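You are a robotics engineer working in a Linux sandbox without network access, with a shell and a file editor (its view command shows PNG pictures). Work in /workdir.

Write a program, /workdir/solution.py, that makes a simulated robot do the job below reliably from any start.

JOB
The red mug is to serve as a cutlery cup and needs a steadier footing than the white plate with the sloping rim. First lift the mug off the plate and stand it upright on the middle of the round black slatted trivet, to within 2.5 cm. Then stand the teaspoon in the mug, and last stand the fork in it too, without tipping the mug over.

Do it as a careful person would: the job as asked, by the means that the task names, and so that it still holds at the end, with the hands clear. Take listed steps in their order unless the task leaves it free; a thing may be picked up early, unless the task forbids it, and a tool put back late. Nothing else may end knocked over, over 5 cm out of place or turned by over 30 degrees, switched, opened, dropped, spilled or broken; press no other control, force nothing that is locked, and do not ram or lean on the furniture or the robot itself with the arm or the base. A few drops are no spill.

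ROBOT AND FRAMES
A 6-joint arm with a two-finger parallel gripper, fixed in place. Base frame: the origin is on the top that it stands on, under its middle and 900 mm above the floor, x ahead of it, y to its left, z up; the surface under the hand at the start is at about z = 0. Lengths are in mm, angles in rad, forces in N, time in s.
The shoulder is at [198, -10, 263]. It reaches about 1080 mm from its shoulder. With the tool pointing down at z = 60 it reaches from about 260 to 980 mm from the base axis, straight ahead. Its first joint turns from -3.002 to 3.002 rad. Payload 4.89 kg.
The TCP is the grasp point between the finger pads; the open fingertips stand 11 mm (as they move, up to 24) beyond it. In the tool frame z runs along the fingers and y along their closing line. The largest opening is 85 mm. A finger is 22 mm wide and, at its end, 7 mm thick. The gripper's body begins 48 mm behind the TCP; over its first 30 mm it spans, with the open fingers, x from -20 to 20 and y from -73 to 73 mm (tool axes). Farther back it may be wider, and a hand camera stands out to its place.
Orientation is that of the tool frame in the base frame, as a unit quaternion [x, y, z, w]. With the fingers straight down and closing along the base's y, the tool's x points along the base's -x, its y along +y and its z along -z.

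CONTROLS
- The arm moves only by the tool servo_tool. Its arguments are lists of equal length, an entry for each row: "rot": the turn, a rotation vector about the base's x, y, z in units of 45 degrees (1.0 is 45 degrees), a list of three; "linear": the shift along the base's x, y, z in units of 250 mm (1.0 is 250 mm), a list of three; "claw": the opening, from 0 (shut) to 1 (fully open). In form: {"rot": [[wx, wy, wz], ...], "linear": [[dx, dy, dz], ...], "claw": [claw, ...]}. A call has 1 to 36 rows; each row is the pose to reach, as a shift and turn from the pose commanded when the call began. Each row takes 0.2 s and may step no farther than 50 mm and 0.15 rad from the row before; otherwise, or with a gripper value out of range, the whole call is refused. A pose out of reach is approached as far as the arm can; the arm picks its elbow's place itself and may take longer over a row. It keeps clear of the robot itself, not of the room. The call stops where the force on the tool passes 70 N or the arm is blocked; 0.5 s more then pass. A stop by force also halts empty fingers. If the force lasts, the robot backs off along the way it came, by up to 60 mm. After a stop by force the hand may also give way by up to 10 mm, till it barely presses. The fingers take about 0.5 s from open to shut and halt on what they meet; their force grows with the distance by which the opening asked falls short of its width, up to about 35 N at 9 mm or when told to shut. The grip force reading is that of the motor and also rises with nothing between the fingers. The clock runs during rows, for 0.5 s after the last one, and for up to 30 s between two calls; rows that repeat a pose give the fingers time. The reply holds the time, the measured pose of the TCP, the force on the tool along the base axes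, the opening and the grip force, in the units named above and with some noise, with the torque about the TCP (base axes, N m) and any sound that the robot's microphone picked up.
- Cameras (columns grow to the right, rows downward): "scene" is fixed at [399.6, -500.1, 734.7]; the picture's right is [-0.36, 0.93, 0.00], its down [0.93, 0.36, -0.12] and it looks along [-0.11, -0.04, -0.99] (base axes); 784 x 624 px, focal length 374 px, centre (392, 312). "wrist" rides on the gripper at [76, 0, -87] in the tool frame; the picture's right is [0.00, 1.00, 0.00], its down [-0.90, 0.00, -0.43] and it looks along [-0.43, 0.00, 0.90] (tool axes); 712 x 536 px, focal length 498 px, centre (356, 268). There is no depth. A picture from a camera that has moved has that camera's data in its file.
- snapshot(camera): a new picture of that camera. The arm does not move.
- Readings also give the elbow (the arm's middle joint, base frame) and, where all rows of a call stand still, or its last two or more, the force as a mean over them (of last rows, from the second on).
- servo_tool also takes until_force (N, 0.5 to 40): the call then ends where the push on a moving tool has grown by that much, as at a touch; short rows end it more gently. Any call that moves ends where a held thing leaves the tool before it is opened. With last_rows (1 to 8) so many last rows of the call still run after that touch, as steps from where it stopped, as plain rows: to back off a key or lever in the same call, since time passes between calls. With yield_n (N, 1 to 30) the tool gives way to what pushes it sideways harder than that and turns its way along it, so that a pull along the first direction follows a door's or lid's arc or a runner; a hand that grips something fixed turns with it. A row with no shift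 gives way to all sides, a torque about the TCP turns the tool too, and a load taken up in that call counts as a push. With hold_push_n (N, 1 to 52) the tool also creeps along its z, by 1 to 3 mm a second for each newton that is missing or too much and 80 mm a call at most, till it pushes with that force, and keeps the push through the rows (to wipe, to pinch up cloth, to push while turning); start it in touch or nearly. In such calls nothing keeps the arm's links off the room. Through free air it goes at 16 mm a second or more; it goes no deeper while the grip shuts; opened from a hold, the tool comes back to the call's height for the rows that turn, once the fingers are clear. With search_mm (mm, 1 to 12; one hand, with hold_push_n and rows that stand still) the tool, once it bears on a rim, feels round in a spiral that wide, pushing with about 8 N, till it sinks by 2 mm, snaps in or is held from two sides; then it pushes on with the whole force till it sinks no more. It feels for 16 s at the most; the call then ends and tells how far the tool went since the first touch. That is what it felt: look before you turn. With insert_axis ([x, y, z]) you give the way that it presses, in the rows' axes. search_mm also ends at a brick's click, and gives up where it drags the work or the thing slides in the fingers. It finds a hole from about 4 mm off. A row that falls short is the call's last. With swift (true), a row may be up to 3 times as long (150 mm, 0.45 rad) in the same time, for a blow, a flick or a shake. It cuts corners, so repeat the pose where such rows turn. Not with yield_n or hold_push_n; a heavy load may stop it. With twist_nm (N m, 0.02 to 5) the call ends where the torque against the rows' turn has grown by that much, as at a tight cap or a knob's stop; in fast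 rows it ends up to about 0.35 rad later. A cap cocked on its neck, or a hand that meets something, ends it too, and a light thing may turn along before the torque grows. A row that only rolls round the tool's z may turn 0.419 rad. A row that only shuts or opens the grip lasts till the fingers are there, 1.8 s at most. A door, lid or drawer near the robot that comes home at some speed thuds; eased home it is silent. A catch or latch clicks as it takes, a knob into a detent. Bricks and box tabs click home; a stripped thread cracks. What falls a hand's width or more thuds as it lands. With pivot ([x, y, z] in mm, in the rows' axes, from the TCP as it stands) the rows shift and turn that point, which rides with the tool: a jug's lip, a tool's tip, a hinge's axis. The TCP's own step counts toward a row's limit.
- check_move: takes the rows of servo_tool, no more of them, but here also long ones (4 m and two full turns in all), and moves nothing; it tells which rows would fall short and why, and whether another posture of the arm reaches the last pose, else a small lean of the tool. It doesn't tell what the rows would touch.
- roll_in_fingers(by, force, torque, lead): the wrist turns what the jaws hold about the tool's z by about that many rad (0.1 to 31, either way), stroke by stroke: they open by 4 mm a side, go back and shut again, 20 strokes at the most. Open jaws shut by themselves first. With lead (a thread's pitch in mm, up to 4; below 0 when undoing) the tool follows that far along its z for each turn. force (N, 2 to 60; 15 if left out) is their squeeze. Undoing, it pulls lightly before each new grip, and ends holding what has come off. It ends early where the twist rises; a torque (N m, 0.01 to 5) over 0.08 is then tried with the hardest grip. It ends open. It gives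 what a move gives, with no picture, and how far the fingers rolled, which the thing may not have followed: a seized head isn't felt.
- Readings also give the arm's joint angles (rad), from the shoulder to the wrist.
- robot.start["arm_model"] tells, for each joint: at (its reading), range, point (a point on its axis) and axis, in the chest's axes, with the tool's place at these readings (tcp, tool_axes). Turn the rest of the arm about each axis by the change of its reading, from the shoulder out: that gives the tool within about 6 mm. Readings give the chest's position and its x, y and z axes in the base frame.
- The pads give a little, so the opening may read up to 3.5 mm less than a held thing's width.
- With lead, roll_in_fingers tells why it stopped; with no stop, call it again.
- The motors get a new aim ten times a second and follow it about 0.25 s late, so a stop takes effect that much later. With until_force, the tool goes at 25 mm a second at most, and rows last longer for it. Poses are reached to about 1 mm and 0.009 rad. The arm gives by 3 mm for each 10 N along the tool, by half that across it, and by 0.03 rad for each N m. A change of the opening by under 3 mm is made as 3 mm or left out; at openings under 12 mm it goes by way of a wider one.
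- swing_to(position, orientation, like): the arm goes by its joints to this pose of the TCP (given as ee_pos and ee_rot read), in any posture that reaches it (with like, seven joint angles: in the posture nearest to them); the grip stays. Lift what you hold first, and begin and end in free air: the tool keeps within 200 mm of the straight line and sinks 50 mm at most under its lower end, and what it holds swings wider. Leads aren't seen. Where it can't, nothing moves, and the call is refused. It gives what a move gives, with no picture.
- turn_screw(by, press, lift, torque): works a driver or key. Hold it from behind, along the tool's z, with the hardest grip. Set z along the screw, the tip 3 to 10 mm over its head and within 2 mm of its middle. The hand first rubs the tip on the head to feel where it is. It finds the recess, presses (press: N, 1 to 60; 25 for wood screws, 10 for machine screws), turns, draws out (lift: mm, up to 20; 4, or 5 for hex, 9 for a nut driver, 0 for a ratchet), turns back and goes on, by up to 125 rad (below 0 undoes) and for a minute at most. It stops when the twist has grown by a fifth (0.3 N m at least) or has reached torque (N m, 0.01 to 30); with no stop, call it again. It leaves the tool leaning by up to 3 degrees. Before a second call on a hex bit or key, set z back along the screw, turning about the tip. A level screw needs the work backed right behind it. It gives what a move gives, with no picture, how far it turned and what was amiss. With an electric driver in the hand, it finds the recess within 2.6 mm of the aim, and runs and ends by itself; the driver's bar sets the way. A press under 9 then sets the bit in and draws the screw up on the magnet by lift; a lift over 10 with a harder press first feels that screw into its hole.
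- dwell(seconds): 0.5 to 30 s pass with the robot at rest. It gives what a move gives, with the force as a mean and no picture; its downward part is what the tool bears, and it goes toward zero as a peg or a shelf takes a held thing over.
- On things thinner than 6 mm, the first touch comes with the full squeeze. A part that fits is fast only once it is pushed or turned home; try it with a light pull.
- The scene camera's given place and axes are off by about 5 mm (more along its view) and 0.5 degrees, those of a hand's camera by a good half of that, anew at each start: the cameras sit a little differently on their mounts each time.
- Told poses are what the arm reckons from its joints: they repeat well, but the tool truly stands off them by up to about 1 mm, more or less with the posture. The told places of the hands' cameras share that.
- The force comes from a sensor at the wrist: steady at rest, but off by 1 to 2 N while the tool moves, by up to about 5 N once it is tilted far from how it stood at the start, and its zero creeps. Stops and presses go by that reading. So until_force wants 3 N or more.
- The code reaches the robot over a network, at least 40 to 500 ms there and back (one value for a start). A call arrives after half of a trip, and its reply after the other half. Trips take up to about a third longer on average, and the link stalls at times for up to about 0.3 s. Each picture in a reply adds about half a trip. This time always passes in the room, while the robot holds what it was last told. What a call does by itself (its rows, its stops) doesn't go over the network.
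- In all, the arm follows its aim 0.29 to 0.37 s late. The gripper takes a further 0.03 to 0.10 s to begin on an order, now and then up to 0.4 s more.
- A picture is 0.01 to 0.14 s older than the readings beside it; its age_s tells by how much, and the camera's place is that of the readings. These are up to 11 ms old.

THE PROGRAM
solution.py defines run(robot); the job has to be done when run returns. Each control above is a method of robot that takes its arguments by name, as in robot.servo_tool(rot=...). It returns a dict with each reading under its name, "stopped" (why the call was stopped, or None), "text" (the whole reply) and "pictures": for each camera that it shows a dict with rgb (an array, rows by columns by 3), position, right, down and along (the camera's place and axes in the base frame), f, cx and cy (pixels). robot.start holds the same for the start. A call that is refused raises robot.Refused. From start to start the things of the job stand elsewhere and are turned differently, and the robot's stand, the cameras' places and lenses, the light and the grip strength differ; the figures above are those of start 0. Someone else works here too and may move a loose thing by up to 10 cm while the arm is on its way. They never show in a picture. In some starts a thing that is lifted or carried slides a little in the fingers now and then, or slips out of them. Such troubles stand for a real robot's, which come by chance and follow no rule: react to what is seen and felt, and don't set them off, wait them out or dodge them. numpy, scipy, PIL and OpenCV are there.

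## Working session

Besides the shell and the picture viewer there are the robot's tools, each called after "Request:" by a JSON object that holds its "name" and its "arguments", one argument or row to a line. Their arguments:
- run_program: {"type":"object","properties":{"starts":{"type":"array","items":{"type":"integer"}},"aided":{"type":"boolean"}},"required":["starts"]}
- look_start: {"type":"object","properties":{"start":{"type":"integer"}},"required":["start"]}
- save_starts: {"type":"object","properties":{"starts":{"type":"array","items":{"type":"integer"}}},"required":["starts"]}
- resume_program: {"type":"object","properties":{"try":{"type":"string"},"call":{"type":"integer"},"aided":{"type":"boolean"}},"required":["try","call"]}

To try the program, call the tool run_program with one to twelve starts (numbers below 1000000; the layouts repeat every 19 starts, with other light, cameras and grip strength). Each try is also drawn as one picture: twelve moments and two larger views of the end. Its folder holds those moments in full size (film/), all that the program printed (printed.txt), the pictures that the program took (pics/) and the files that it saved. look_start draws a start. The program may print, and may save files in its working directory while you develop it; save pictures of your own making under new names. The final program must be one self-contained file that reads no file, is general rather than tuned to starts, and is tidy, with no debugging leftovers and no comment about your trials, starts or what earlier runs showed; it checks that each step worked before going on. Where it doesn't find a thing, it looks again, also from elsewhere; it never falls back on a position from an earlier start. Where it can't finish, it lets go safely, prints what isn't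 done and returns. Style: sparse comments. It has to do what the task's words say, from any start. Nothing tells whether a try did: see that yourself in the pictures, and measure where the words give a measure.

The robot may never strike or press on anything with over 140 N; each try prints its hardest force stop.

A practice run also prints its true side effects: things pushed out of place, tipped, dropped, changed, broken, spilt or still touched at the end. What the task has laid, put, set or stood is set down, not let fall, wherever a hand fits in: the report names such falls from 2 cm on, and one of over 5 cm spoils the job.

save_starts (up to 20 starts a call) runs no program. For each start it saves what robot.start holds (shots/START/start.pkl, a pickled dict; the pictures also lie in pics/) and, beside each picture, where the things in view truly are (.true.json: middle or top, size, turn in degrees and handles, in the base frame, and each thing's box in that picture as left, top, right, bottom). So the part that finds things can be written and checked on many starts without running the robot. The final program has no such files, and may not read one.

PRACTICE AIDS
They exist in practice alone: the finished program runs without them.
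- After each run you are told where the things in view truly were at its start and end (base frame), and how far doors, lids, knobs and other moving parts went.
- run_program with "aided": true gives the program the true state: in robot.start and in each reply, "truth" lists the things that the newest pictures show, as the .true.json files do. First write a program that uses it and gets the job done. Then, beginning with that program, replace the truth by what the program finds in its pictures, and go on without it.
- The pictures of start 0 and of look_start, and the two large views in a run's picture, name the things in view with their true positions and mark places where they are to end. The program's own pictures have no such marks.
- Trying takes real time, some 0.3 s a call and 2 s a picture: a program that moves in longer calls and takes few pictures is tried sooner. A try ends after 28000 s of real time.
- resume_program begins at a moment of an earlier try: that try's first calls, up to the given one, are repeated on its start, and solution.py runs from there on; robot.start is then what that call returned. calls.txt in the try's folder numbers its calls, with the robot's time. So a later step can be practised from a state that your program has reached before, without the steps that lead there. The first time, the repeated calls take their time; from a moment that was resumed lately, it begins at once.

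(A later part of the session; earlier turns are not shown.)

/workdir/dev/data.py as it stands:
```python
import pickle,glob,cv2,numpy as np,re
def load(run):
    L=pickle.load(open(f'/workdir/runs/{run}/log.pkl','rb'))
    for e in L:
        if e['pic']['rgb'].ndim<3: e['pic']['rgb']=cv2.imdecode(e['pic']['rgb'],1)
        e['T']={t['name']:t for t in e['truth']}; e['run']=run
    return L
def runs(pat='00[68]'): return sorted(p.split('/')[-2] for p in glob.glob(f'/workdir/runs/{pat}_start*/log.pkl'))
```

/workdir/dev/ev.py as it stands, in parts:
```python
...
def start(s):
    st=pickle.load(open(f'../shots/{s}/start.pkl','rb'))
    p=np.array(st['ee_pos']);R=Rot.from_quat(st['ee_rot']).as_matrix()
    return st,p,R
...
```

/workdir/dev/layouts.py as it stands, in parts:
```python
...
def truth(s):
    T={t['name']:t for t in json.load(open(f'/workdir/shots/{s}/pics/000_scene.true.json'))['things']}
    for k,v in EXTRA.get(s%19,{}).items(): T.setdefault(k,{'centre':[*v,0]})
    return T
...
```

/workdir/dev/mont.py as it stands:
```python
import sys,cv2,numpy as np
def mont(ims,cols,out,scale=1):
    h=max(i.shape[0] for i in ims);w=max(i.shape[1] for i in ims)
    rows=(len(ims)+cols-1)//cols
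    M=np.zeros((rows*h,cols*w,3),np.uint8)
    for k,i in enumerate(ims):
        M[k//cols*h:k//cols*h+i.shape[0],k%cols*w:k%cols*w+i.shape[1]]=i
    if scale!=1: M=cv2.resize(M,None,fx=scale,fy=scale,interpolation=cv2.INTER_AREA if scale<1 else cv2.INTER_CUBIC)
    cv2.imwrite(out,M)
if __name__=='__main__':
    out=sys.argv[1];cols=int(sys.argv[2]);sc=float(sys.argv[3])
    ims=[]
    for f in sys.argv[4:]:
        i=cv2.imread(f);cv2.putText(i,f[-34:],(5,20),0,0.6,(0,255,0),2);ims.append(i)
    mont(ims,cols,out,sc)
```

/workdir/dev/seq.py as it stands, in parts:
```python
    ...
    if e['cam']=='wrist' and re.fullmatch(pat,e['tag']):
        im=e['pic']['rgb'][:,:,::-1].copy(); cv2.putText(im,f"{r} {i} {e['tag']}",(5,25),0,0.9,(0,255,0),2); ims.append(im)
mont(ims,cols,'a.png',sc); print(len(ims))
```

```bash
cd /workdir/runs; cat 012_start5/log.txt; cut -c1-250 012_start18/log.txt | head -230
```

```text
    0     camera_offset [-1.   1.1  1.9] 0.74
    0     find_trivet 0.94 at [687.  89.  18.]
    3 pic 0 wrist move_mug/locate [678.  89. 214.]
    3     find_trivet 0.97 err [ 1.3 -3. ]
    8 pic 1 wrist move_mug/locate [ 597. -109.  223.]
    8     find_mug 0.97 err [-0.4 -0.8 -1.2] tilt 0
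    8     find_plate 0.42
   13 pic 2 wrist move_mug/take_mug [ 630. -203.  152.]
   13     find_mug 0.93 err [ 0.9  0.1 -0.6] tilt 0
   17 pic 3 wrist move_mug/take_mug [ 631. -202.   80.]
   17     fit_mug 0.86 err [ 2.2  0.5 -3. ] tilt 0
   20     close_on mug w 77.5 off [ 0.6 -0.5  0.2] tau 0
   21 pic 4 wrist move_mug/take_mug [ 631. -202.  118.]
   21     fit_mug 0.87 err [ 2.8  0.1 -5.4] tilt 0
   25 pic 5 wrist move_mug/set_mug_down [683.  89. 118.]
   25     find_trivet 0.95 err [ 1.3 -2. ]
   28   STOP stopped in row 8: the force on the tool changed by as much a [] at [683.6  89.5  92.5] w 77.5 F [0.1, -0.2, -2.0]
   28 pic 6 wrist move_mug/set_mug_down [684.  90.  92.]
   28     find_trivet 0.96 err [ 2.1 -1.8]
   30     let_go at [683.5  89.4  92.5] tau 0
   32 pic 7 wrist move_mug [684.  89. 165.]
   32     find_mug 0.95 err [ 0.8  0.5 -0.4] tilt 0
   32     find_trivet 0.95 err [ 0.9 -1.6]
   32 pic 8 scene stand_piece/locate/places [684.  89. 165.]
   39 pic 9 wrist stand_piece/locate [411. -78. 202.]
   39     find fork 0.64 err [-0.8 -1.2 -2.4] face 1.0 tilt 0
   39 pic 10 scene stand_piece/locate/places [411. -78. 202.]
   48 pic 11 wrist stand_piece/locate [432. 133. 200.]
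   48     find teaspoon 0.46 err [-0.5  0.7  2. ] face 1.0 tilt 0
   60     approach end 1 s -17 tilt 28 roll -0 side 1 open 26 bite 2.9 cost 1.5
   60 pic 12 wrist stand_piece/take_piece/refit [408. 168. 102.]
   60     refit teaspoon 0.43 err [2.5 1.  2. ] face 1.0 tilt 0 moved 3.1
   69   STOP stopped in row 7: the force on the tool changed by as much a [] at [405.9 165.9  26.2] w 25.6 F [-0.5, -0.4, 0.6]
   70 pic 13 wrist stand_piece/take_piece/refit [406. 166.  26.]
   70     refit teaspoon 0.22 err [4.3 1.2 2. ] face 1.0 tilt 0 moved 1.8
   73     close_on teaspoon w 7.2 off [ 0.2  0.1 -0.6] tau 28
   74   check: would fall short: row 24, 25, 26, 27, 28, 29, 30, 31, 32, 33, 34, 35, 36 (row 24: joint 6 at its end (1 is at the shoulder); short by 4.0 mm and 1.937 rad; another posture of the arm reaches the last pose)
   74   check: would fall short: row 24, 25, 26, 27, 28, 29, 30, 31, 32, 33, 34, 35, 36 (row 24: joint 6 at its end (1 is at the shoulder); short by 4.0 mm and 2.025 rad; another posture of the arm reaches the last pose)
   74   check: would fall short: row 23, 24, 25, 26, 27, 28, 29, 30, 31, 32, 33, 34, 35, 36 (row 23: joint 6 at its end (1 is at the shoulder); short by 4.0 mm and 2.025 rad; another posture of the arm reaches the last pose)
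   74   check: would fall short: row 24, 25, 26, 27, 28, 29, 30, 31, 32, 33, 34, 35, 36 (row 24: joint 6 at its end (1 is at the shoulder); short by 3.0 mm and 1.937 rad; another posture of the arm reaches the last pose)
   74   check: would fall short: row 23, 24, 25, 26, 27, 28, 29, 30, 31, 32, 33, 34, 35, 36 (row 23: joint 6 at its end (1 is at the shoulder); short by 2.0 mm and 2.042 rad; another posture of the arm reaches the last pose)
   74   check: would fall short: row 24, 25, 26, 27, 28, 29, 30, 31, 32, 33, 34, 35, 36 (row 24: joint 6 at its end (1 is at the shoulder); short by 1.0 mm and 1.955 rad; another posture of the arm reaches the last pose)
   74   check: would fall short: row 24, 25, 26, 27, 28, 29, 30, 31, 32, 33, 34, 35, 36 (row 24: joint 6 at its end (1 is at the shoulder); short by 1.0 mm and 1.937 rad; another posture of the arm reaches the last pose)
   74     travel NO WAY to [700.  72. 229.]
   86 pic 14 wrist stand_piece/put_in_mug [683.  92. 122.]
   86     fit_mug 0.91 err [ 1.1 -1.1 -1.8] tilt 0
   88     let_go at [682.7  91.9 122.2] tau 37
   95 pic 15 wrist stand_piece/seen_in_mug [667.  62. 296.]
   95     find_mug 0.96 err [ 0.4 -1.1  0.1] tilt 0
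   95     find_trivet 0.95 err [ 1.7 -2.8]
   95     find_standing teaspoon 0.38 err [0.9 2.1 4.3] face 0.5 tilt 62
   99 pic 16 wrist stand_piece/locate [390. -56. 206.]
   99     find fork 0.62 err [-2.  -0.4 -2.4] face 1.0 tilt 0
  106     approach end -1 s 2 tilt 20 roll 0 side 1 open 24 bite 7.4 cost 0.0
  106 pic 17 wrist stand_piece/take_piece/refit [385. -54. 102.]
  106     refit fork 0.46 err [-2.  -1.6 -2.4] face 1.0 tilt 0 moved 1.4
  115 pic 18 wrist stand_piece/take_piece/refit [387. -53.  27.]
  115     refit fork 0.44 err [ 3.  -1.3 -2.5] face 1.0 tilt 0 moved 5.0
  118     close_on fork w 7.6 off [0.3 0.7 0.4] tau 20
  120   check: would fall short: row 22, 23, 24, 25, 26, 27, 28, 29, 30, 31, 32, 33, 34, 35, 36 (row 22: joint 6 at its end (1 is at the shoulder); short by 5.0 mm and 1.763 rad; another posture of the arm reaches the last pose)
  120   check: would fall short: row 22, 23, 24, 25, 26, 27, 28, 29, 30, 31, 32, 33, 34, 35, 36 (row 22: joint 6 at its end (1 is at the shoulder); short by 3.0 mm and 1.85 rad; another posture of the arm reaches the last pose)
  120   check: would fall short: row 22, 23, 24, 25, 26, 27, 28, 29, 30, 31, 32, 33, 34, 35, 36 (row 22: joint 6 at its end (1 is at the shoulder); short by 5.0 mm and 1.85 rad; another posture of the arm reaches the last pose)
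  120   check: would fall short: row 22, 23, 24, 25, 26, 27, 28, 29, 30, 31, 32, 33, 34, 35, 36 (row 22: joint 6 at its end (1 is at the shoulder); short by 4.0 mm and 1.868 rad; another posture of the arm reaches the last pose)
  120   check: would fall short: row 22, 23, 24, 25, 26, 27, 28, 29, 30, 31, 32, 33, 34, 35, 36 (row 22: joint 6 at its end (1 is at the shoulder); short by 4.0 mm and 1.763 rad; another posture of the arm reaches the last pose)
  120   check: would fall short: row 21, 22, 23, 24, 25, 26, 27, 28, 29, 30, 31, 32, 33, 34, 35, 36 (row 21: joint 6 at its end (1 is at the shoulder); short by 6.0 mm and 1.745 rad; another posture of the arm reaches the last pose)
  120   check: would fall short: row 22, 23, 24, 25, 26, 27, 28, 29, 30, 31, 32, 33, 34, 35, 36 (row 22: joint 6 at its end (1 is at the shoulder); short by 3.0 mm and 1.868 rad; another posture of the arm reaches the last pose)
  120   check: would fall short: row 21, 22, 23, 24, 25, 26, 27, 28, 29, 30, 31, 32, 33, 34, 35, 36 (row 21: joint 6 at its end (1 is at the shoulder); short by 4.0 mm and 1.78 rad; another posture of the arm reaches the last pose)
  120   check: would fall short: row 21, 22, 23, 24, 25, 26, 27, 28, 29, 30, 31, 32, 33, 34, 35, 36 (row 21: joint 6 at its end (1 is at the shoulder); short by 4.0 mm and 1.868 rad; another posture of the arm reaches the last pose)
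  120     travel NO WAY to [700.  77. 242.]
  132 pic 19 wrist stand_piece/put_in_mug [685.  93. 135.]
  134     let_go at [684.5  92.6 134.7] tau 45
  141 pic 20 wrist stand_piece/seen_in_mug [666.  60. 297.]
  141     find_mug 0.92 err [-0.5 -1.4  0. ] tilt 0
  141     find_trivet 0.92 err [ 1.9 -2.6]
  141     find_standing fork 0.32 err [ 0.8  1.2 10. ] face -0.5 tilt 55
  141 ## Done. The mug stands 5 mm from the trivet's middle, with the teaspoon and the fork in it.
  141 end cpu 31
    0     camera_offset [ 1.6 -1.4 -1.8] 0.79
    0     find_trivet 0.98 at [ 295. -615.   18.]
    4 pic 0 wrist move_mug/locate [ 273. -604.  212.]
    4     find_trivet 0.94 err [-2.8 -1.7]
    7 pic 1 wrist move_mug/locate [  94. -476.  238.]
    7     find_mug 0.94 err [ 1.1  0.2 -1.2] tilt 0
    7     find_plate 0.31
   13 pic 2 wrist move_mug/take_mug [  43. -502.  151.]
   13     find_mug 0.84 err [-0.5  0.8 -0.3] tilt 0
   17 pic 3 wrist move_mug/take_mug [  41. -502.   80.]
   17     fit_mug 0.96 err [-0.8  0.4  0. ] tilt 0
   19     close_on mug w 77.2 off [-0.2  0.1 -0.3] tau 0
   21 pic 4 wrist move_mug/take_mug [  42. -501.  118.]
   21     fit_mug 0.93 err [-0.8 -1.6 -2.8] tilt 0
   25 pic 5 wrist move_mug/set_mug_down [ 296. -616.  118.]
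   25     find_trivet 0.95 err [-2.6  0.1]
   28   STOP stopped in row 9: the force on the tool changed by as much a [] at [ 295.4 -615.8   92.5] w 77.2 F [0.1, -1.1, -2.5]
   28 pic 6 wrist move_mug/set_mug_down [ 295. -616.   92.]
   28     find_trivet 0.95 err [-2.4 -1.1]
   29     let_go at [ 295.5 -615.8   92.5] tau 0
   32 pic 7 wrist move_mug [ 296. -615.  165.]
   32     find_mug 0.84 err [-1.   0.6 -0.1] tilt 0
   32     find_trivet 0.96 err [-2.2  1.1]
   32 pic 8 scene stand_piece/locate/places [ 296. -615.  165.]
   38 pic 9 wrist stand_piece/locate [ 299. -550.  185.]
   38     find fork 0.24 at [ 500. -583.   10.]
   44 pic 10 wrist stand_piece/locate [ 380. -584.  166.]
   44     find fork 0.25 at [ 346. -651.   25.]
   48 pic 11 wrist stand_piece/locate [ 271. -607.  200.]
   48     find fork 0.28 at [ 493. -672.    9.]
   53 pic 12 wrist stand_piece/locate [ 301. -662.  177.]
   53     find fork 0.21 at [ 470. -723.   10.]
   57 pic 13 wrist stand_piece/locate [ 160. -554.  194.]
   57     find fork 0.19 at [  43. -613.   25.]
   65 pic 14 wrist stand_piece/locate [ 156. -630.  172.]
   65     find fork 0.00 none
   65 pic 15 scene stand_piece/locate/places [ 156. -630.  172.]
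   74 pic 16 wrist stand_piece/locate [  90. -306.  194.]
   74     find fork 0.51 err [-1.5  0.7 -2.4] face 1.0 tilt 0
   74 pic 17 scene stand_piece/locate/places [  90. -306.  194.]
   83 pic 18 wrist stand_piece/locate [ 226. -304.  198.]
   83     find teaspoon 0.45 err [-0.5 -1.   1.9] face 1.0 tilt 0
   94     approach end -1 s 7 tilt 20 roll 0 side 1 open 23 bite 9.1 cost 1.5
   94 pic 19 wrist stand_piece/take_piece/refit [ 256. -302.  101.]
   94     refit teaspoon 0.41 err [-1.3  0.8  1.9] face 1.0 tilt 0 moved 2.1
  102 pic 20 wrist stand_piece/take_piece/refit [ 259. -302.   27.]
  102     refit teaspoon 0.34 err [-2.3  1.2  2. ] face 1.0 tilt 0 moved 1.1
  105     close_on teaspoon w 6.0 off [ 0.7 -0.2 -0.1] tau 20
  107   check: would fall short: row 20, 21, 22, 23, 24, 25, 26, 27, 28, 29, 30, 31, 32, 33, 34, 35, 36 (row 20: joint 6 at its end (1 is at the shoulder); short by 6.0 mm and 2.391 rad; another posture of the arm reaches the last pose)
  107   check: would fall short: row 20, 21, 22, 23, 24, 25, 26, 27, 28, 29, 30, 31, 32, 33, 34, 35, 36 (row 20: joint 6 at its end (1 is at the shoulder); short by 6.0 mm and 2.391 rad; another posture of the arm reaches the last pose)
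  107   check: would fall short: row 20, 21, 22, 23, 24, 25, 26, 27, 28, 29, 30, 31, 32, 33, 34, 35, 36 (row 20: joint 6 at its end (1 is at the shoulder); short by 5.0 mm and 2.409 rad; another posture of the arm reaches the last pose)
  107   check: would fall short: row 21, 22, 23, 24, 25, 26, 27, 28, 29, 30, 31, 32, 33, 34, 35, 36 (row 21: joint 6 at its end (1 is at the shoulder); short by 3.0 mm and 2.234 rad; another posture of the arm reaches the last pose)
  107   check: would fall short: row 21, 22, 23, 24, 25, 26, 27, 28, 29, 30, 31, 32, 33, 34, 35, 36 (row 21: joint 6 at its end (1 is at the shoulder); short by 4.0 mm and 2.321 rad; another posture of the arm reaches the last pose)
  107   check: would fall short: row 21, 22, 23, 24, 25, 26, 27, 28, 29, 30, 31, 32, 33, 34, 35, 36 (row 21: joint 6 at its end (1 is at the shoulder); short by 4.0 mm and 2.286 rad; another posture of the arm reaches the last pose)
  107   check: would fall short: row 21, 22, 23, 24, 25, 26, 27, 28, 29, 30, 31, 32, 33, 34, 35, 36 (row 21: joint 6 at its end (1 is at the shoulder); short by 4.0 mm and 2.199 rad; another posture of the arm reaches the last pose)
  107   check: would fall short: row 20, 21, 22, 23, 24, 25, 26, 27, 28, 29, 30, 31, 32, 33, 34, 35, 36 (row 20: joint 6 at its end (1 is at the shoulder); short by 4.0 mm and 2.234 rad; another posture of the arm reaches the last pose)
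  107     travel NO WAY to [ 307. -637.  219.]
  107   check: would fall short: row 23, 24, 25, 26, 27, 28, 29, 30, 31, 32, 33, 34, 35, 36 (row 23: joint 6 at its end (1 is at the shoulder); short by 6.0 mm and 2.443 rad; another posture of the arm reaches the last pose)
  107   check: would fall short: row 24, 25, 26, 27, 28, 29, 30, 31, 32, 33, 34, 35, 36 (row 24: joint 6 at its end (1 is at the shoulder); short by 6.0 mm and 2.356 rad; another posture of the arm reaches the last pose)
  107   check: would fall short: row 24, 25, 26, 27, 28, 29, 30, 31, 32, 33, 34, 35, 36 (row 24: joint 6 at its end (1 is at the shoulder); short by 3.0 mm and 2.374 rad; another posture of the arm reaches the last pose)
  107   check: would fall short: row 23, 24, 25, 26, 27, 28, 29, 30, 31, 32, 33, 34, 35, 36 (row 23: joint 6 at its end (1 is at the shoulder); short by 3.0 mm and 2.391 rad; another posture of the arm reaches the last pose)
  107   check: would fall short: row 24, 25, 26, 27, 28, 29, 30, 31, 32, 33, 34, 35, 36 (row 24: joint 6 at its end (1 is at the shoulder); short by 5.0 mm and 2.374 rad; another posture of the arm reaches the last pose)
  107   check: would fall short: row 23, 24, 25, 26, 27, 28, 29, 30, 31, 32, 33, 34, 35, 36 (row 23: joint 6 at its end (1 is at the shoulder); short by 5.0 mm and 2.461 rad; another posture of the arm reaches the last pose)
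  107   check: would fall short: row 23, 24, 25, 26, 27, 28, 29, 30, 31, 32, 33, 34, 35, 36 (row 23: joint 6 at its end (1 is at the shoulder); short by 5.0 mm and 2.374 rad; another posture of the arm reaches the last pose)
  107   check: would fall short: row 24, 25, 26, 27, 28, 29, 30, 31, 32, 33, 34, 35, 36 (row 24: joint 6 at its end (1 is at the shoulder); short by 3.0 mm and 2.391 rad; another posture of the arm reaches the last pose)
  107     travel NO WAY to [ 319. -616.  219.]
  107   check: would fall short: row 22, 23, 24, 25, 26, 27, 28, 29, 30, 31, 32, 33, 34, 35, 36 (row 22: joint 6 at its end (1 is at the shoulder); short by 6.0 mm and 2.269 rad; another posture of the arm reaches the last pose)
  107   check: would fall short: row 22, 23, 24, 25, 26, 27, 28, 29, 30, 31, 32, 33, 34, 35, 36 (row 22: joint 6 at its end (1 is at the shoulder); short by 5.0 mm and 2.356 rad; another posture of the arm reaches the last pose)
  107   check: would fall short: row 22, 23, 24, 25, 26, 27, 28, 29, 30, 31, 32, 33, 34, 35, 36 (row 22: joint 6 at its end (1 is at the shoulder); short by 4.0 mm and 2.286 rad; another posture of the arm reaches the last pose)
  107   check: would fall short: row 21, 22, 23, 24, 25, 26, 27, 28, 29, 30, 31, 32, 33, 34, 35, 36 (row 21: joint 6 at its end (1 is at the shoulder); short by 3.0 mm and 2.391 rad; another posture of the arm reaches the last pose)
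  107   check: would fall short: row 23, 24, 25, 26, 27, 28, 29, 30, 31, 32, 33, 34, 35, 36 (row 23: joint 6 at its end (1 is at the shoulder); short by 3.0 mm and 2.304 rad; another posture of the arm reaches the last pose)
  107   check: would fall short: row 22, 23, 24, 25, 26, 27, 28, 29, 30, 31, 32, 33, 34, 35, 36 (row 22: joint 6 at its end (1 is at the shoulder); short by 4.0 mm and 2.356 rad; another posture of the arm reaches the last pose)
< truncated lines 150-155 >
...3, 24, 25, 26, 27, 28, 29, 30, 31, 32, 33, 34, 35, 36 (row 21: joint 6 at its end (1 is at the shoulder); short by 4.0 mm and 2.356 rad; another posture of the arm reaches the last pose)
  107   check: would fall short: row 22, 23, 24, 25, 26, 27, 28, 29, 30, 31, 32, 33, 34, 35, 36 (row 22: joint 6 at its end (1 is at the shoulder); short by 5.0 mm and 2.251 rad; another posture of the arm reaches the last pose)
  107   check: would fall short: row 21, 22, 23, 24, 25, 26, 27, 28, 29, 30, 31, 32, 33, 34, 35, 36 (row 21: joint 6 at its end (1 is at the shoulder); short by 5.0 mm and 2.356 rad; another posture of the arm reaches the last pose)
  107   check: would fall short: row 22, 23, 24, 25, 26, 27, 28, 29, 30, 31, 32, 33, 34, 35, 36 (row 22: joint 6 at its end (1 is at the shoulder); short by 4.0 mm and 2.269 rad; another posture of the arm reaches the last pose)
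  107   check: would fall short: row 21, 22, 23, 24, 25, 26, 27, 28, 29, 30, 31, 32, 33, 34, 35, 36 (row 21: joint 6 at its end (1 is at the shoulder); short by 4.0 mm and 2.286 rad; another posture of the arm reaches the last pose)
  107   check: would fall short: row 21, 22, 23, 24, 25, 26, 27, 28, 29, 30, 31, 32, 33, 34, 35, 36 (row 21: joint 6 at its end (1 is at the shoulder); short by 6.0 mm and 2.374 rad; another posture of the arm reaches the last pose)
  107     travel NO WAY to [ 312. -633.  219.]
  107   check: would fall short: row 22, 23, 24, 25, 26, 27, 28, 29, 30, 31, 32, 33, 34, 35, 36 (row 22: joint 6 at its end (1 is at the shoulder); short by 6.0 mm and 2.443 rad; another posture of the arm reaches the last pose)
  107   check: would fall short: row 23, 24, 25, 26, 27, 28, 29, 30, 31, 32, 33, 34, 35, 36 (row 23: joint 6 at its end (1 is at the shoulder); short by 6.0 mm and 2.356 rad; another posture of the arm reaches the last pose)
  107   check: would fall short: row 23, 24, 25, 26, 27, 28, 29, 30, 31, 32, 33, 34, 35, 36 (row 23: joint 6 at its end (1 is at the shoulder); short by 5.0 mm and 2.269 rad; another posture of the arm reaches the last pose)
  107   check: would fall short: row 22, 23, 24, 25, 26, 27, 28, 29, 30, 31, 32, 33, 34, 35, 36 (row 22: joint 6 at its end (1 is at the shoulder); short by 3.0 mm and 2.391 rad; another posture of the arm reaches the last pose)
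  107   check: would fall short: row 23, 24, 25, 26, 27, 28, 29, 30, 31, 32, 33, 34, 35, 36 (row 23: joint 6 at its end (1 is at the shoulder); short by 5.0 mm and 2.374 rad; another posture of the arm reaches the last pose)
  107   check: would fall short: row 23, 24, 25, 26, 27, 28, 29, 30, 31, 32, 33, 34, 35, 36 (row 23: joint 6 at its end (1 is at the shoulder); short by 4.0 mm and 2.286 rad; another posture of the arm reaches the last pose)
  107   check: would fall short: row 21, 22, 23, 24, 25, 26, 27, 28, 29, 30, 31, 32, 33, 34, 35, 36 (row 21: joint 6 at its end (1 is at the shoulder); short by 6.0 mm and 2.443 rad; another posture of the arm reaches the last pose)
  107   check: would fall short: row 22, 23, 24, 25, 26, 27, 28, 29, 30, 31, 32, 33, 34, 35, 36 (row 22: joint 6 at its end (1 is at the shoulder); short by 3.0 mm and 2.374 rad; another posture of the arm reaches the last pose)
  107     travel NO WAY to [ 319. -622.  219.]
  107   check: would fall short: row 20, 21, 22, 23, 24, 25, 26, 27, 28, 29, 30, 31, 32, 33, 34, 35, 36 (row 20: joint 6 at its end (1 is at the shoulder); short by 5.0 mm and 2.251 rad; another posture of the arm reaches the last pose)
  107   check: would fall short: row 20, 21, 22, 23, 24, 25, 26, 27, 28, 29, 30, 31, 32, 33, 34, 35, 36 (row 20: joint 6 at its end (1 is at the shoulder); short by 5.0 mm and 2.321 rad; another posture of the arm reaches the last pose)
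  107   check: would fall short: row 21, 22, 23, 24, 25, 26, 27, 28, 29, 30, 31, 32, 33, 34, 35, 36 (row 21: joint 6 at its end (1 is at the shoulder); short by 5.0 mm and 2.321 rad; another posture of the arm reaches the last pose)
  107   check: would fall short: row 21, 22, 23, 24, 25, 26, 27, 28, 29, 30, 31, 32, 33, 34, 35, 36 (row 21: joint 6 at its end (1 is at the shoulder); short by 5.0 mm and 2.321 rad; another posture of the arm reaches the last pose)
  107   check: would fall short: row 21, 22, 23, 24, 25, 26, 27, 28, 29, 30, 31, 32, 33, 34, 35, 36 (row 21: joint 6 at its end (1 is at the shoulder); short by 4.0 mm and 2.269 rad; another posture of the arm reaches the last pose)
  107   check: would fall short: row 22, 23, 24, 25, 26, 27, 28, 29, 30, 31, 32, 33, 34, 35, 36 (row 22: joint 6 at its end (1 is at the shoulder); short by 5.0 mm and 2.077 rad; another posture of the arm reaches the last pose)
  107   check: would fall short: row 21, 22, 23, 24, 25, 26, 27, 28, 29, 30, 31, 32, 33, 34, 35, 36 (row 21: joint 6 at its end (1 is at the shoulder); short by 6.0 mm and 2.251 rad; another posture of the arm reaches the last pose)
  107   check: would fall short: row 21, 22, 23, 24, 25, 26, 27, 28, 29, 30, 31, 32, 33, 34, 35, 36 (row 21: joint 6 at its end (1 is at the shoulder); short by 3.0 mm and 2.199 rad; another posture of the arm reaches the last pose)
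  107   check: would fall short: row 21, 22, 23, 24, 25, 26, 27, 28, 29, 30, 31, 32, 33, 34, 35, 36 (row 21: joint 6 at its end (1 is at the shoulder); short by 5.0 mm and 2.269 rad; another posture of the arm reaches the last pose)
  107     travel NO WAY to [ 296. -617.  223.]
  107   check: would fall short: row 25, 26, 27, 28, 29, 30, 31, 32, 33, 34, 35, 36 (row 25: joint 6 at its end (1 is at the shoulder); short by 6.0 mm and 2.356 rad; another posture of the arm reaches the last pose)
  107   check: would fall short: row 25, 26, 27, 28, 29, 30, 31, 32, 33, 34, 35, 36 (row 25: joint 6 at its end (1 is at the shoulder); short by 3.0 mm and 2.443 rad; another posture of the arm reaches the last pose)
  107   check: would fall short: row 25, 26, 27, 28, 29, 30, 31, 32, 33, 34, 35, 36 (row 25: joint 6 at its end (1 is at the shoulder); short by 4.0 mm and 2.356 rad; another posture of the arm reaches the last pose)
  107   check: would fall short: row 25, 26, 27, 28, 29, 30, 31, 32, 33, 34, 35, 36 (row 25: joint 6 at its end (1 is at the shoulder); short by 5.0 mm and 2.356 rad; another posture of the arm reaches the last pose)
  107   check: would fall short: row 25, 26, 27, 28, 29, 30, 31, 32, 33, 34, 35, 36 (row 25: joint 6 at its end (1 is at the shoulder); short by 2.0 mm and 2.461 rad; another posture of the arm reaches the last pose)
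  107   check: would fall short: row 25, 26, 27, 28, 29, 30, 31, 32, 33, 34, 35, 36 (row 25: joint 6 at its end (1 is at the shoulder); short by 4.0 mm and 2.374 rad; another posture of the arm reaches the last pose)
  107   check: would fall short: row 24, 25, 26, 27, 28, 29, 30, 31, 32, 33, 34, 35, 36 (row 24: joint 6 at its end (1 is at the shoulder); short by 7.0 mm and 2.356 rad; another posture of the arm reaches the last pose)
  107   check: would fall short: row 25, 26, 27, 28, 29, 30, 31, 32, 33, 34, 35, 36 (row 25: joint 6 at its end (1 is at the shoulder); short by 4.0 mm and 2.356 rad; another posture of the arm reaches the last pose)
  107     travel NO WAY to [ 319. -610.  219.]
  129 pic 21 wrist stand_piece/put_in_mug [ 295. -618.  118.]
  129     fit_mug 0.67 err [0.9 1.2 1.3] tilt 0
  131     let_go at [ 295.1 -618.1  117.9] tau 37
  137 pic 22 wrist stand_piece/seen_in_mug [ 279. -601.  298.]
  137     find_mug 0.82 err [1.  0.1 1.8] tilt 0
  137     find_trivet 0.94 err [-0.2 -1.1]
  137     find_standing teaspoon 0.17 err [13.9 13.  19.2] face -0.5 tilt 53
  145 pic 23 wrist stand_piece/seen_in_mug [ 297. -616.  301.]
  145     find_mug 0.84 err [-1.2  1.3  1.8] tilt 0
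  145     find_trivet 0.93 err [-2.2  0.1]
  145     find_standing teaspoon 0.17 err [14.  -3.4 22.6] face -0.6 tilt 53
  149 pic 24 wrist stand_piece/seen_in_mug [ 265. -598.  298.]
  149     find_mug 0.71 err [-0.4 -0.2 -0.5] tilt 0
  149     find_trivet 0.91 err [-2.4 -0.1]
  149     find_standing teaspoon 0.26 err [ 2.8 19.9 18.7] face -0.5 tilt 53
  154 pic 25 wrist stand_piece/locate [  88. -296.  199.]
  154     find fork 0.57 err [-1.3 -0.2 -2.4] face 1.0 tilt 0
  165     approach end -1 s 4 tilt 20 roll 19 side 1 open 16 bite 2.2 cost 7.0
  165 pic 26 wrist stand_piece/take_piece/refit [  56. -279.  106.]
  165     refit fork 0.53 err [ 0.1  1.  -2.4] face 1.0 tilt 0 moved 1.9
  175   STOP stopped in row 7: the force on the tool changed by as much a [] at [  58.3 -278.1   29.5] w 16.4 F [-0.1, -2.0, 1.6]
  176 pic 27 wrist stand_piece/take_piece/refit [  58. -278.   30.]
  176     refit fork 0.46 err [-0.3  1.4 -2.4] face 1.0 tilt 0 moved 1.5
  179     close_on fork w 6.5 off [-0.1 -0.2  0.3] tau 28
  181   STOP stopped in row 6: the held thing left the tool; the commande [] at [  58.5 -277.9   79.7] w 0.0 F [-0.4, -1.3, 0.6]
  181 ## Setback: stopped in row 6: the held thing left the tool; the commanded pose is now the measured one.
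  185     travel NO WAY to [  63. -285.  196.]
  185     travel NO WAY to [  58. -287.  196.]
  185     travel NO WAY to [  66. -282.  196.]
  191 pic 28 wrist stand_piece/locate [ 101. -294.  190.]
  191     find fork 0.25 err [-5.2  0.  -0.6] face 1.0 tilt 99
  196 pic 29 wrist stand_piece/locate [  61. -323.  201.]
  196     find fork 0.26 err [-8.2 -1.5 -1.1] face 0.8 tilt 99
  200 pic 30 wrist stand_piece/locate [  48. -367.  185.]
  200     find fork 0.30 err [-8.8 -2.7  4. ] face -1.0 tilt 99
  200 pic 31 scene stand_piece/locate/places [  48. -367.  185.]
  200     travel NO WAY to [  49. -266.  202.]
  209 pic 32 wrist stand_piece/locate [  98. -392.  163.]
  209     find fork 0.32 err [-2.2 -3.9 -0.2] face 0.6 tilt 99
  215 pic 33 wrist stand_piece/locate [  43. -269.  201.]
  215     find fork 0.22 err [-34.4   5.6  -1.5] face 1.0 tilt 99
  215     travel NO WAY to [  40. -407.  186.]
  215     travel NO WAY to [  35. -426.  181.]
  215     travel NO WAY to [  35. -389.  190.]
  215     travel NO WAY to [  20. -441.  177.]
  220 pic 34 wrist stand_piece/locate [  16. -318.  190.]
  220     find fork 0.25 err [ 0.4 -2.5 -0.4] face 0.8 tilt 99
  220     travel NO WAY to [  58. -383.  181.]
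  220     travel NO WAY to [  71. -395.  171.]
  220     travel NO WAY to [  75. -408.  161.]
  228 pic 35 wrist stand_piece/locate [ 102. -328.  189.]
  228     find fork 0.25 err [-6.6  0.9 -0.9] face 1.0 tilt 99
  234 pic 36 wrist stand_piece/locate [  97. -352.  182.]
  234     find fork 0.33 err [ 2.6 -1.1 -1.8] face 0.8 tilt 99
  239 pic 37 wrist stand_piece/locate [ 187. -355.  196.]
  239     find fork 0.21 err [-43.6  47.1 -12.2] face 0.9 tilt 99
  244 pic 38 wrist stand_piece/locate [ 188. -225.  190.]
  244     find fork 0.38 err [-1.6  3.9  0.2] face 1.0 tilt 99
  253 pic 39 wrist stand_piece/locate [  76. -402.  163.]
  253     find fork 0.34 err [-7.9 -0.4 -5.1] face 0.6 tilt 99
  258 pic 40 wrist stand_piece/locate [  28. -360.  186.]
  258     find fork 0.35 err [-1.  -4.   4.8] face -1.0 tilt 99
  263 pic 41 wrist stand_piece/locate [ -71. -398.  158.]
  263     find fork 0.18 err [-142.6  198.5  -32.7] face 1.0 tilt 99
  263 pic 42 scene stand_piece/locate/places [ -71. -398.  158.]
  273 pic 43 wrist stand_piece/locate [ 100. -345.  185.]
  273     find fork 0.26 err [-4.6 -0.6 -1.3] face 0.9 tilt 99
  278 pic 44 wrist stand_piece/locate [  77. -253.  196.]
  278     find fork 0.29 err [-6.8  1.8 -0.6] face 1.0 tilt 99
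  284 pic 45 wrist stand_piece/locate [ 104. -414.  139.]
  284     find fork 0.35 err [-3.7 -1.7 -2.5] face 0.7 tilt 99
  284     travel NO WAY to [-177. -105.  181.]
  284     travel NO WAY to [-175. -132.  190.]
  284     travel NO WAY to [-177. -104.  181.]
  284     travel NO WAY to [-201. -122.  186.]
  284     travel NO WAY to [-191. -119.  186.]
  284     travel NO WAY to [-180.  -61.  155.]
  284     travel NO WAY to [-180.  -96.  177.]
  284     travel NO WAY to [-191. -241.  186.]
  290 pic 46 wrist stand_piece/locate [  26. -555.  194.]
  290     find fork 0.13 err [ 115.4 -302.4  -36.6] face 1.0 tilt 99
  295 pic 47 wrist stand_piece/locate [ 166. -560.  194.]
  295     find fork 0.19 err [ 360.9 -293.8 -134.9] face 0.9 tilt 99
  302 pic 48 wrist stand_piece/locate [ 180. -119.  156.]
  302     find fork 0.24 err [ 157.9  344.3 -228. ] face 0.8 tilt 99
  302 pic 49 scene stand_piece/locate/places [ 180. -119.  156.]
  312 pic 50 wrist stand_piece/locate [ 286. -403.  175.]
  312     find fork 0.26 err [419.1 201.4 109.3] face -0.9 tilt 99
  317 pic 51 wrist stand_piece/locate [ 346. -534.  160.]
  317     find fork 0.23 err [ 481.4 -247.8 -105.5] face 0.9 tilt 99
  321 pic 52 wrist stand_piece/locate [ 284. -267.  158.]
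  321     find fork 0.11 err [ -12.4 -355.2  -50.5] face 1.0 tilt 99
  321   check: would fall short: row 35 (row 35: the arm would meet the robot's body; short by 7.0 mm and 3.595 rad; another posture of the arm reaches the last pose)
  321   check: would fall short: row 35 (row 35: the arm would meet the robot's body; short by 5.0 mm and 3.578 rad; another posture of the arm reaches the last pose)
  321   check: would fall short: row 35 (row 35: the arm would meet the robot's body; short by 5.0 mm and 3.56 rad; another posture of the arm reaches the last pose)
  321   check: would fall short: row 32 (row 32: the arm would meet the robot's body; short by 5.0 mm and 3.735 rad; another posture of the arm reaches the last pose)
  321   check: would fall short: row 35 (row 35: the arm would meet the robot's body; short by 6.0 mm and 3.56 rad; another posture of the arm reaches the last pose)
  321   check: would fall short: row 32 (row 32: the arm would meet the robot's body; short by 15.0 mm and 3.787 rad; another posture of the arm reaches the last pose)
  321   check: would fall short: row 31 (row 31: the arm would meet the robot's body; short by 12.0 mm and 3.787 rad; another posture of the arm reaches the last pose)
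  321     travel NO WAY to [ -66. -518.  158.]
  330 pic 53 wrist stand_piece/locate [ -93. -540.  176.]
  330     find fork 0.17 err [ 274.8 -133.8 -133.3] face 0.7 tilt 99
  330     travel NO WAY to [-172.    4.  196.]
  330     travel NO WAY to [-155.    2.  194.]
  330     travel NO WAY to [-172.   -4.  196.]
  330     travel NO WAY to [-171.    0.  196.]
  330     travel NO WAY to [-176.    8.  196.]
  330     travel NO WAY to [-175.   48.  190.]
  330     travel NO WAY to [-159.   58.  186.]
  330     travel NO WAY to [-184.   -8.  196.]
  330 pic 54 scene stand_piece/locate/places [ -93. -540.  176.]
  340 pic 55 wrist stand_piece/locate [  62. -256.  198.]
  340     find fork 0.21 err [ 1.1  2.2 -1.1] face 1.0 tilt 99
  349 pic 56 wrist stand_piece/locate [ 297. -580.  180.]
  349     find fork 0.20 err [207.6 361.9 -96.5] face 1.0 tilt 99
  355 pic 57 wrist stand_piece/locate [ 160. -639.  178.]
  355     find fork 0.16 err [ 337.8  206.7 -116.6] face 0.8 tilt 99
  355     travel NO WAY to [-63. 140. 181.]
```

View /workdir/runs/012_start18/film.png

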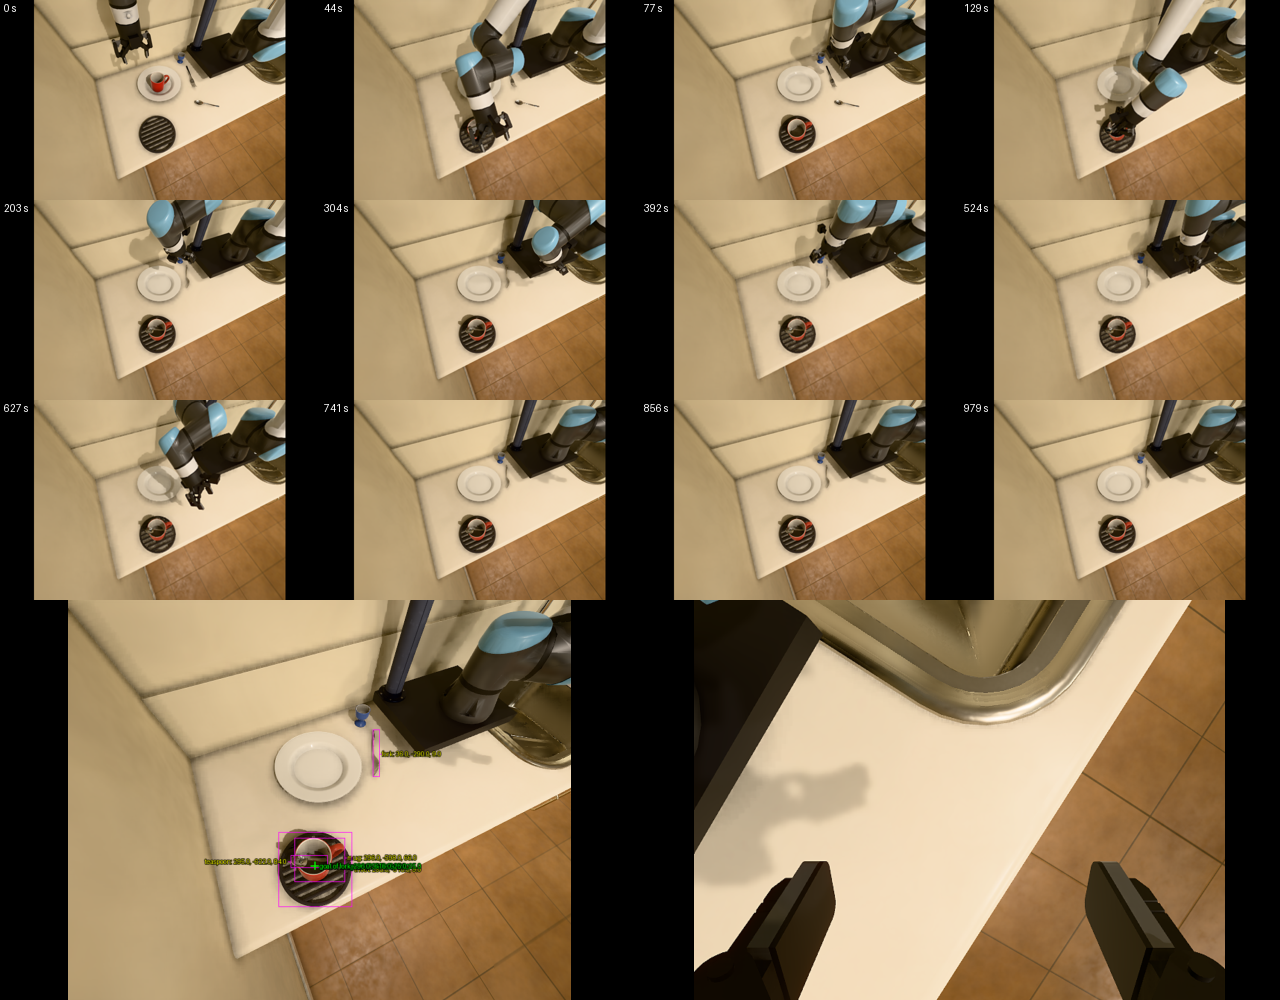

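```bash
cd /workdir/dev; cat layouts.py; cat > t20.py <<'E'
from ev import *
for s in range(19):
    st,p,R=start(s); T=truth(s)
    f=lambda n: np.array(T[n]['centre'][:2]) if n in T else np.full(2,np.nan)
    print(s,'tcp',p[:2].round(),'cam',np.array(st['pictures']['scene']['position']).round(),*[f"{n[:5]} {f(n)}" for n in ('mug','trivet','teaspoon','fork','egg cup')])
E
python t20.py
```

```text
import json,pickle,numpy as np
EXTRA={2:{'egg cup':(220,-200)},5:{'dinner plate':(675,-200),'egg cup':(455,-320)},10:{'egg cup':(300,-350)},11:{'dinner plate':(720,-80),'egg cup':(500,-200)},15:{'egg cup':(346,-350)},16:{'dinner plate':(300,-405),'egg cup':(60,-335)},18:{}}
def truth(s):
    T={t['name']:t for t in json.load(open(f'/workdir/shots/{s}/pics/000_scene.true.json'))['things']}
    for k,v in EXTRA.get(s%19,{}).items(): T.setdefault(k,{'centre':[*v,0]})
    return T
def things(S,T):
    m=T['mug']; y=np.radians(m['yaw']); o={}
    o['mug']=S.Round(S.at_height(np.array(m['centre'])-18.5*S.heading(y),m['foot_top_z'][1]),39,y)
    o['trivet']=S.Round(S.at_height(T['trivet']['centre'],18),90)
    if 'dinner plate' in T:o['plate']=S.Round(S.at_height(T['dinner plate']['centre'],25),134)
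    if 'egg cup' in T:o['egg cup']=S.Round(S.at_height(T['egg cup']['centre'],62),25)
    for n in ('teaspoon','fork'):
        if n in T:o[n]=S.Piece(n,S.at_height(T[n]['centre'],0),S.frame(S.UP,S.heading(np.radians(T[n]['yaw']))))
    return o
0 tcp [ 152. -603.] cam [ 400. -500.  735.] mug [ 318. -557.] trive [ 484. -392.] teasp [ 158. -284.] fork [ 248. -317.] egg c [  60. -506.]
1 tcp [ 433. -225.] cam [402. 498. 576.] mug [ 564. -187.] trive [562.  97.] teasp [339. 128.] fork [ 262. -140.] egg c [ 315. -300.]
2 tcp [552. 169.] cam [221. 647. 577.] mug [419. -88.] trive [575. 197.] teasp [286. 217.] fork [242.  28.] egg c [ 220 -200]
3 tcp [ 540. -258.] cam [402. 647. 576.] mug [ 612. -259.] trive [759.  30.] teasp [458.  76.] fork [ 358. -162.] egg c [ 400. -401.]
4 tcp [  36. -542.] cam [ 220. -500.  575.] mug [  52. -475.] trive [ 294. -574.] teasp [ 369. -324.] fork [ 208. -252.] egg c [-100. -302.]
5 tcp [472. 147.] cam [222. 499. 576.] mug [ 611. -202.] trive [684.  93.] teasp [395. 145.] fork [382. -59.] egg c [ 455 -320]
6 tcp [ 277. -272.] cam [400. 647. 577.] mug [ 538. -201.] trive [639.  53.] teasp [397. -12.] fork [ 245. -187.] egg c [ 350. -344.]
7 tcp [ 600. -171.] cam [400. 497. 576.] mug [ 602. -183.] trive [620.  30.] teasp [450.  50.] fork [ 440. -150.] egg c [ 400. -350.]
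8 tcp [ 503. -312.] cam [400. 497. 576.] mug [ 664. -161.] trive [747.  91.] teasp [423.  59.] fork [ 388. -103.] egg c [ 476. -300.]
9 tcp [622.  17.] cam [222. 647. 577.] mug [ 530. -144.] trive [661. 160.] teasp [412. 168.] fork [317.  26.] egg c [ 345. -250.]
10 tcp [476.   3.] cam [221. 497. 576.] mug [ 498. -255.] trive [514.  54.] teasp [350.  50.] fork [267. -34.] egg c [ 300 -350]
11 tcp [530. 345.] cam [ 52. 649. 735.] mug [668. -55.] trive [738. 211.] teasp [377. 245.] fork [407.  30.] egg c [ 500 -200]
12 tcp [ 478. -114.] cam [221. 647. 576.] mug [ 532. -231.] trive [752.  87.] teasp [365.  41.] fork [ 305. -106.] egg c [ 369. -350.]
13 tcp [ 232. -312.] cam [400. 647. 737.] mug [ 548. -256.] trive [734.  39.] teasp [378. -23.] fork [ 298. -225.] egg c [ 364. -350.]
14 tcp [ 585. -159.] cam [222. 647. 577.] mug [ 560. -200.] trive [702.  99.] teasp [374.  68.] fork [ 256. -169.] egg c [ 352. -300.]
15 tcp [499.  57.] cam [221. 647. 577.] mug [ 545. -250.] trive [510.  67.] teasp [ 350. -131.] fork [ 297. -292.] egg c [ 346 -350]
16 tcp [483.   2.] cam [ 400. -498.  575.] mug [ 266. -440.] trive [ 567. -318.] teasp [339. -71.] fork [ 233. -233.] egg c [  60 -335]
17 tcp [ 556. -259.] cam [400. 647. 736.] mug [ 659. -208.] trive [641.  69.] teasp [423.  60.] fork [ 305. -156.] egg c [ 456. -300.]
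18 tcp [  15. -586.] cam [ 398. -649.  575.] mug [  42. -484.] trive [ 298. -616.] teasp [ 265. -291.] fork [  50. -269.] egg c [-100. -262.]
```

```bash
cd /workdir/dev; cat > t21.py <<'E'
from ev import *
ims=[]
for s in range(19):
    st,p,R=start(s); im=st['pictures']['scene']['rgb'][:,:,::-1].copy(); cv2.putText(im,str(s),(5,50),0,2,(0,255,0),4); ims.append(im)
mont(ims,5,'a.png',0.45)
E
python t21.py
```

```text
(no output)
```

View /workdir/dev/a.png

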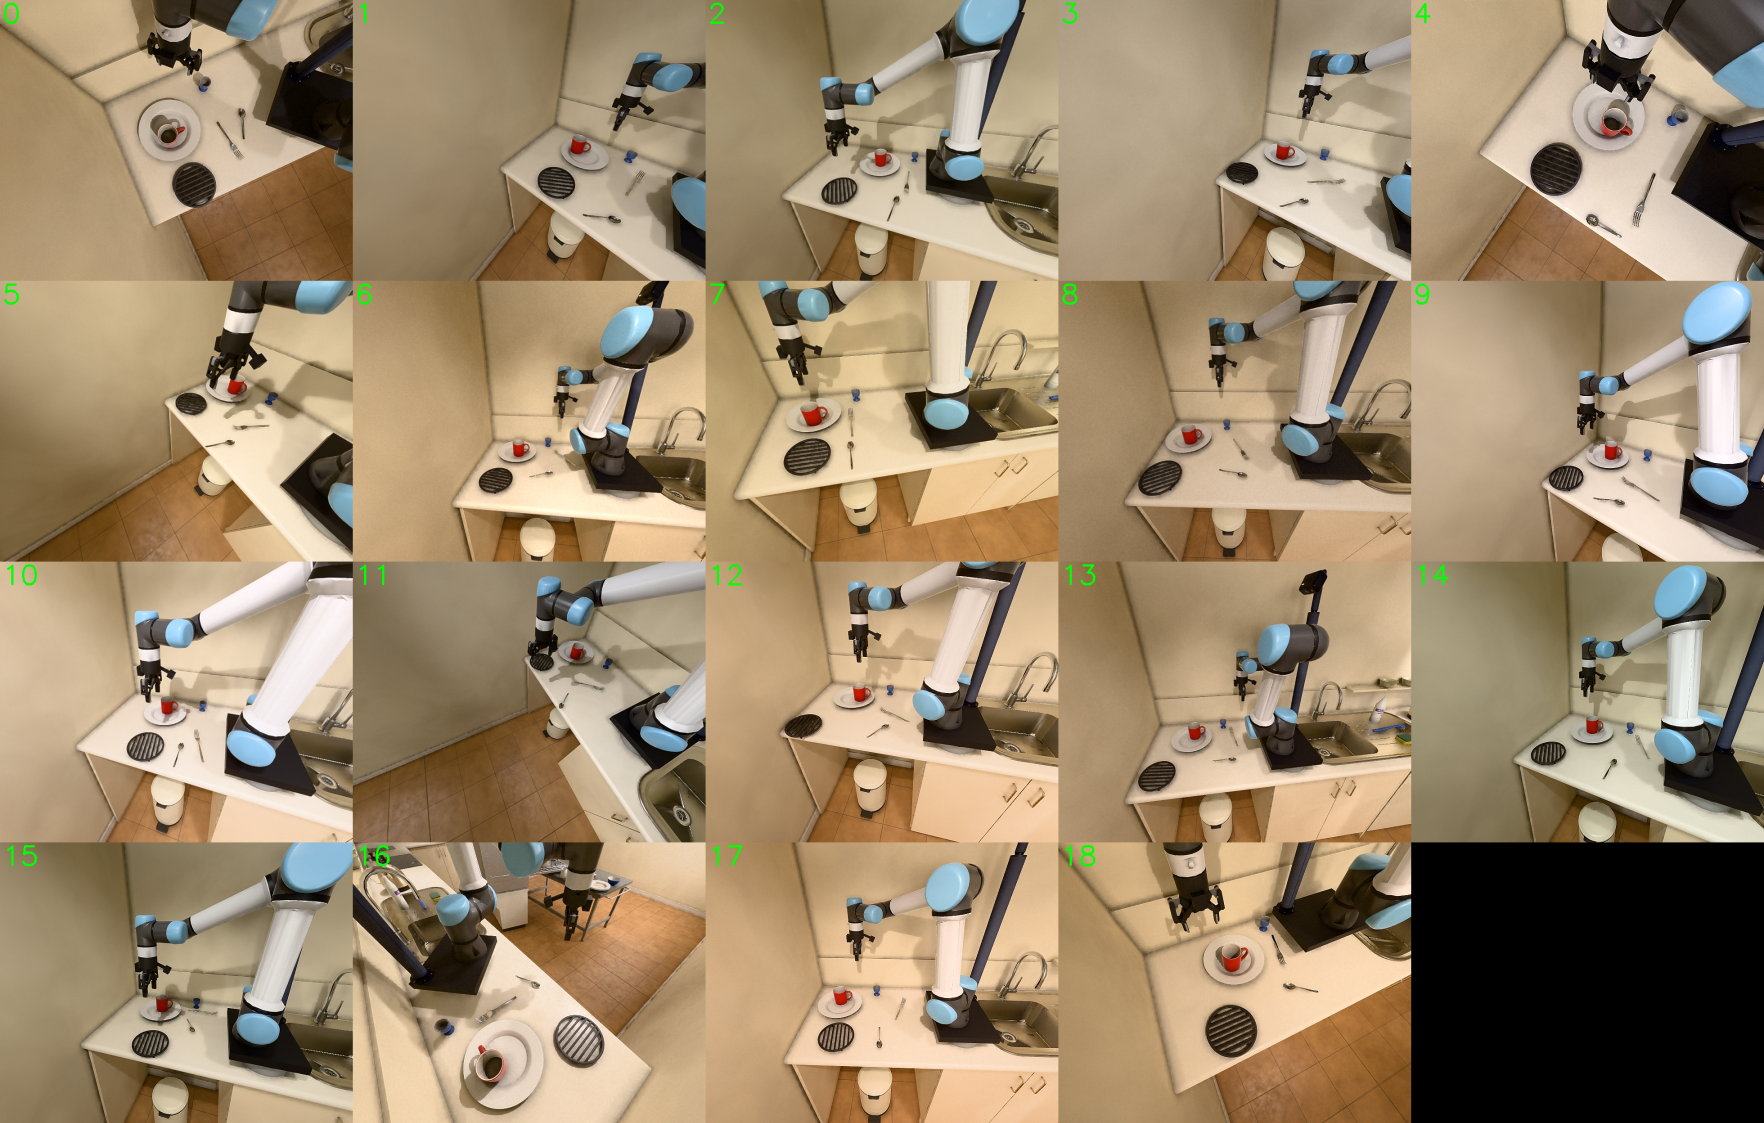

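```bash
cd /workdir/dev; cat > pick.py <<'E'
import sys,cv2
from data import *
from mont import mont
run=sys.argv[1]; L=load(run); ims=[]
for i in map(int,sys.argv[2].split(',')):
    e=L[i]; im=e['pic']['rgb'][:,:,::-1].copy(); cv2.putText(im,f"{i} {e['tag']}",(5,25),0,0.8,(0,255,0),2); ims.append(cv2.resize(im,(712,536)))
mont(ims,int(sys.argv[3]),'a.png',float(sys.argv[4]))
E
python pick.py 012_start18 21,22,23,28,29,30 3 0.85; python - <<'E'
from data import *
L=load('012_start18'); print(L[28]['T']['fork'], L[22]['T']['teaspoon'],sep='\n')
E
```

```text
{'name': 'fork', 'centre': [36.0, -290.0, 9.0], 'size': [195.0, 25.0, 22.0], 'yaw': -26.0, 'tilt': 99, 'foot_top_z': [-10.0, 28.0], 'handles': [[13.0, -275.0, 8.0]]}
{'name': 'teaspoon', 'centre': [295.0, -622.0, 84.0], 'size': [140.0, 29.0, 14.0], 'yaw': -91.0, 'tilt': 53, 'foot_top_z': [23.0, 145.0], 'handles': [[296.0, -610.0, 68.0]]}
```

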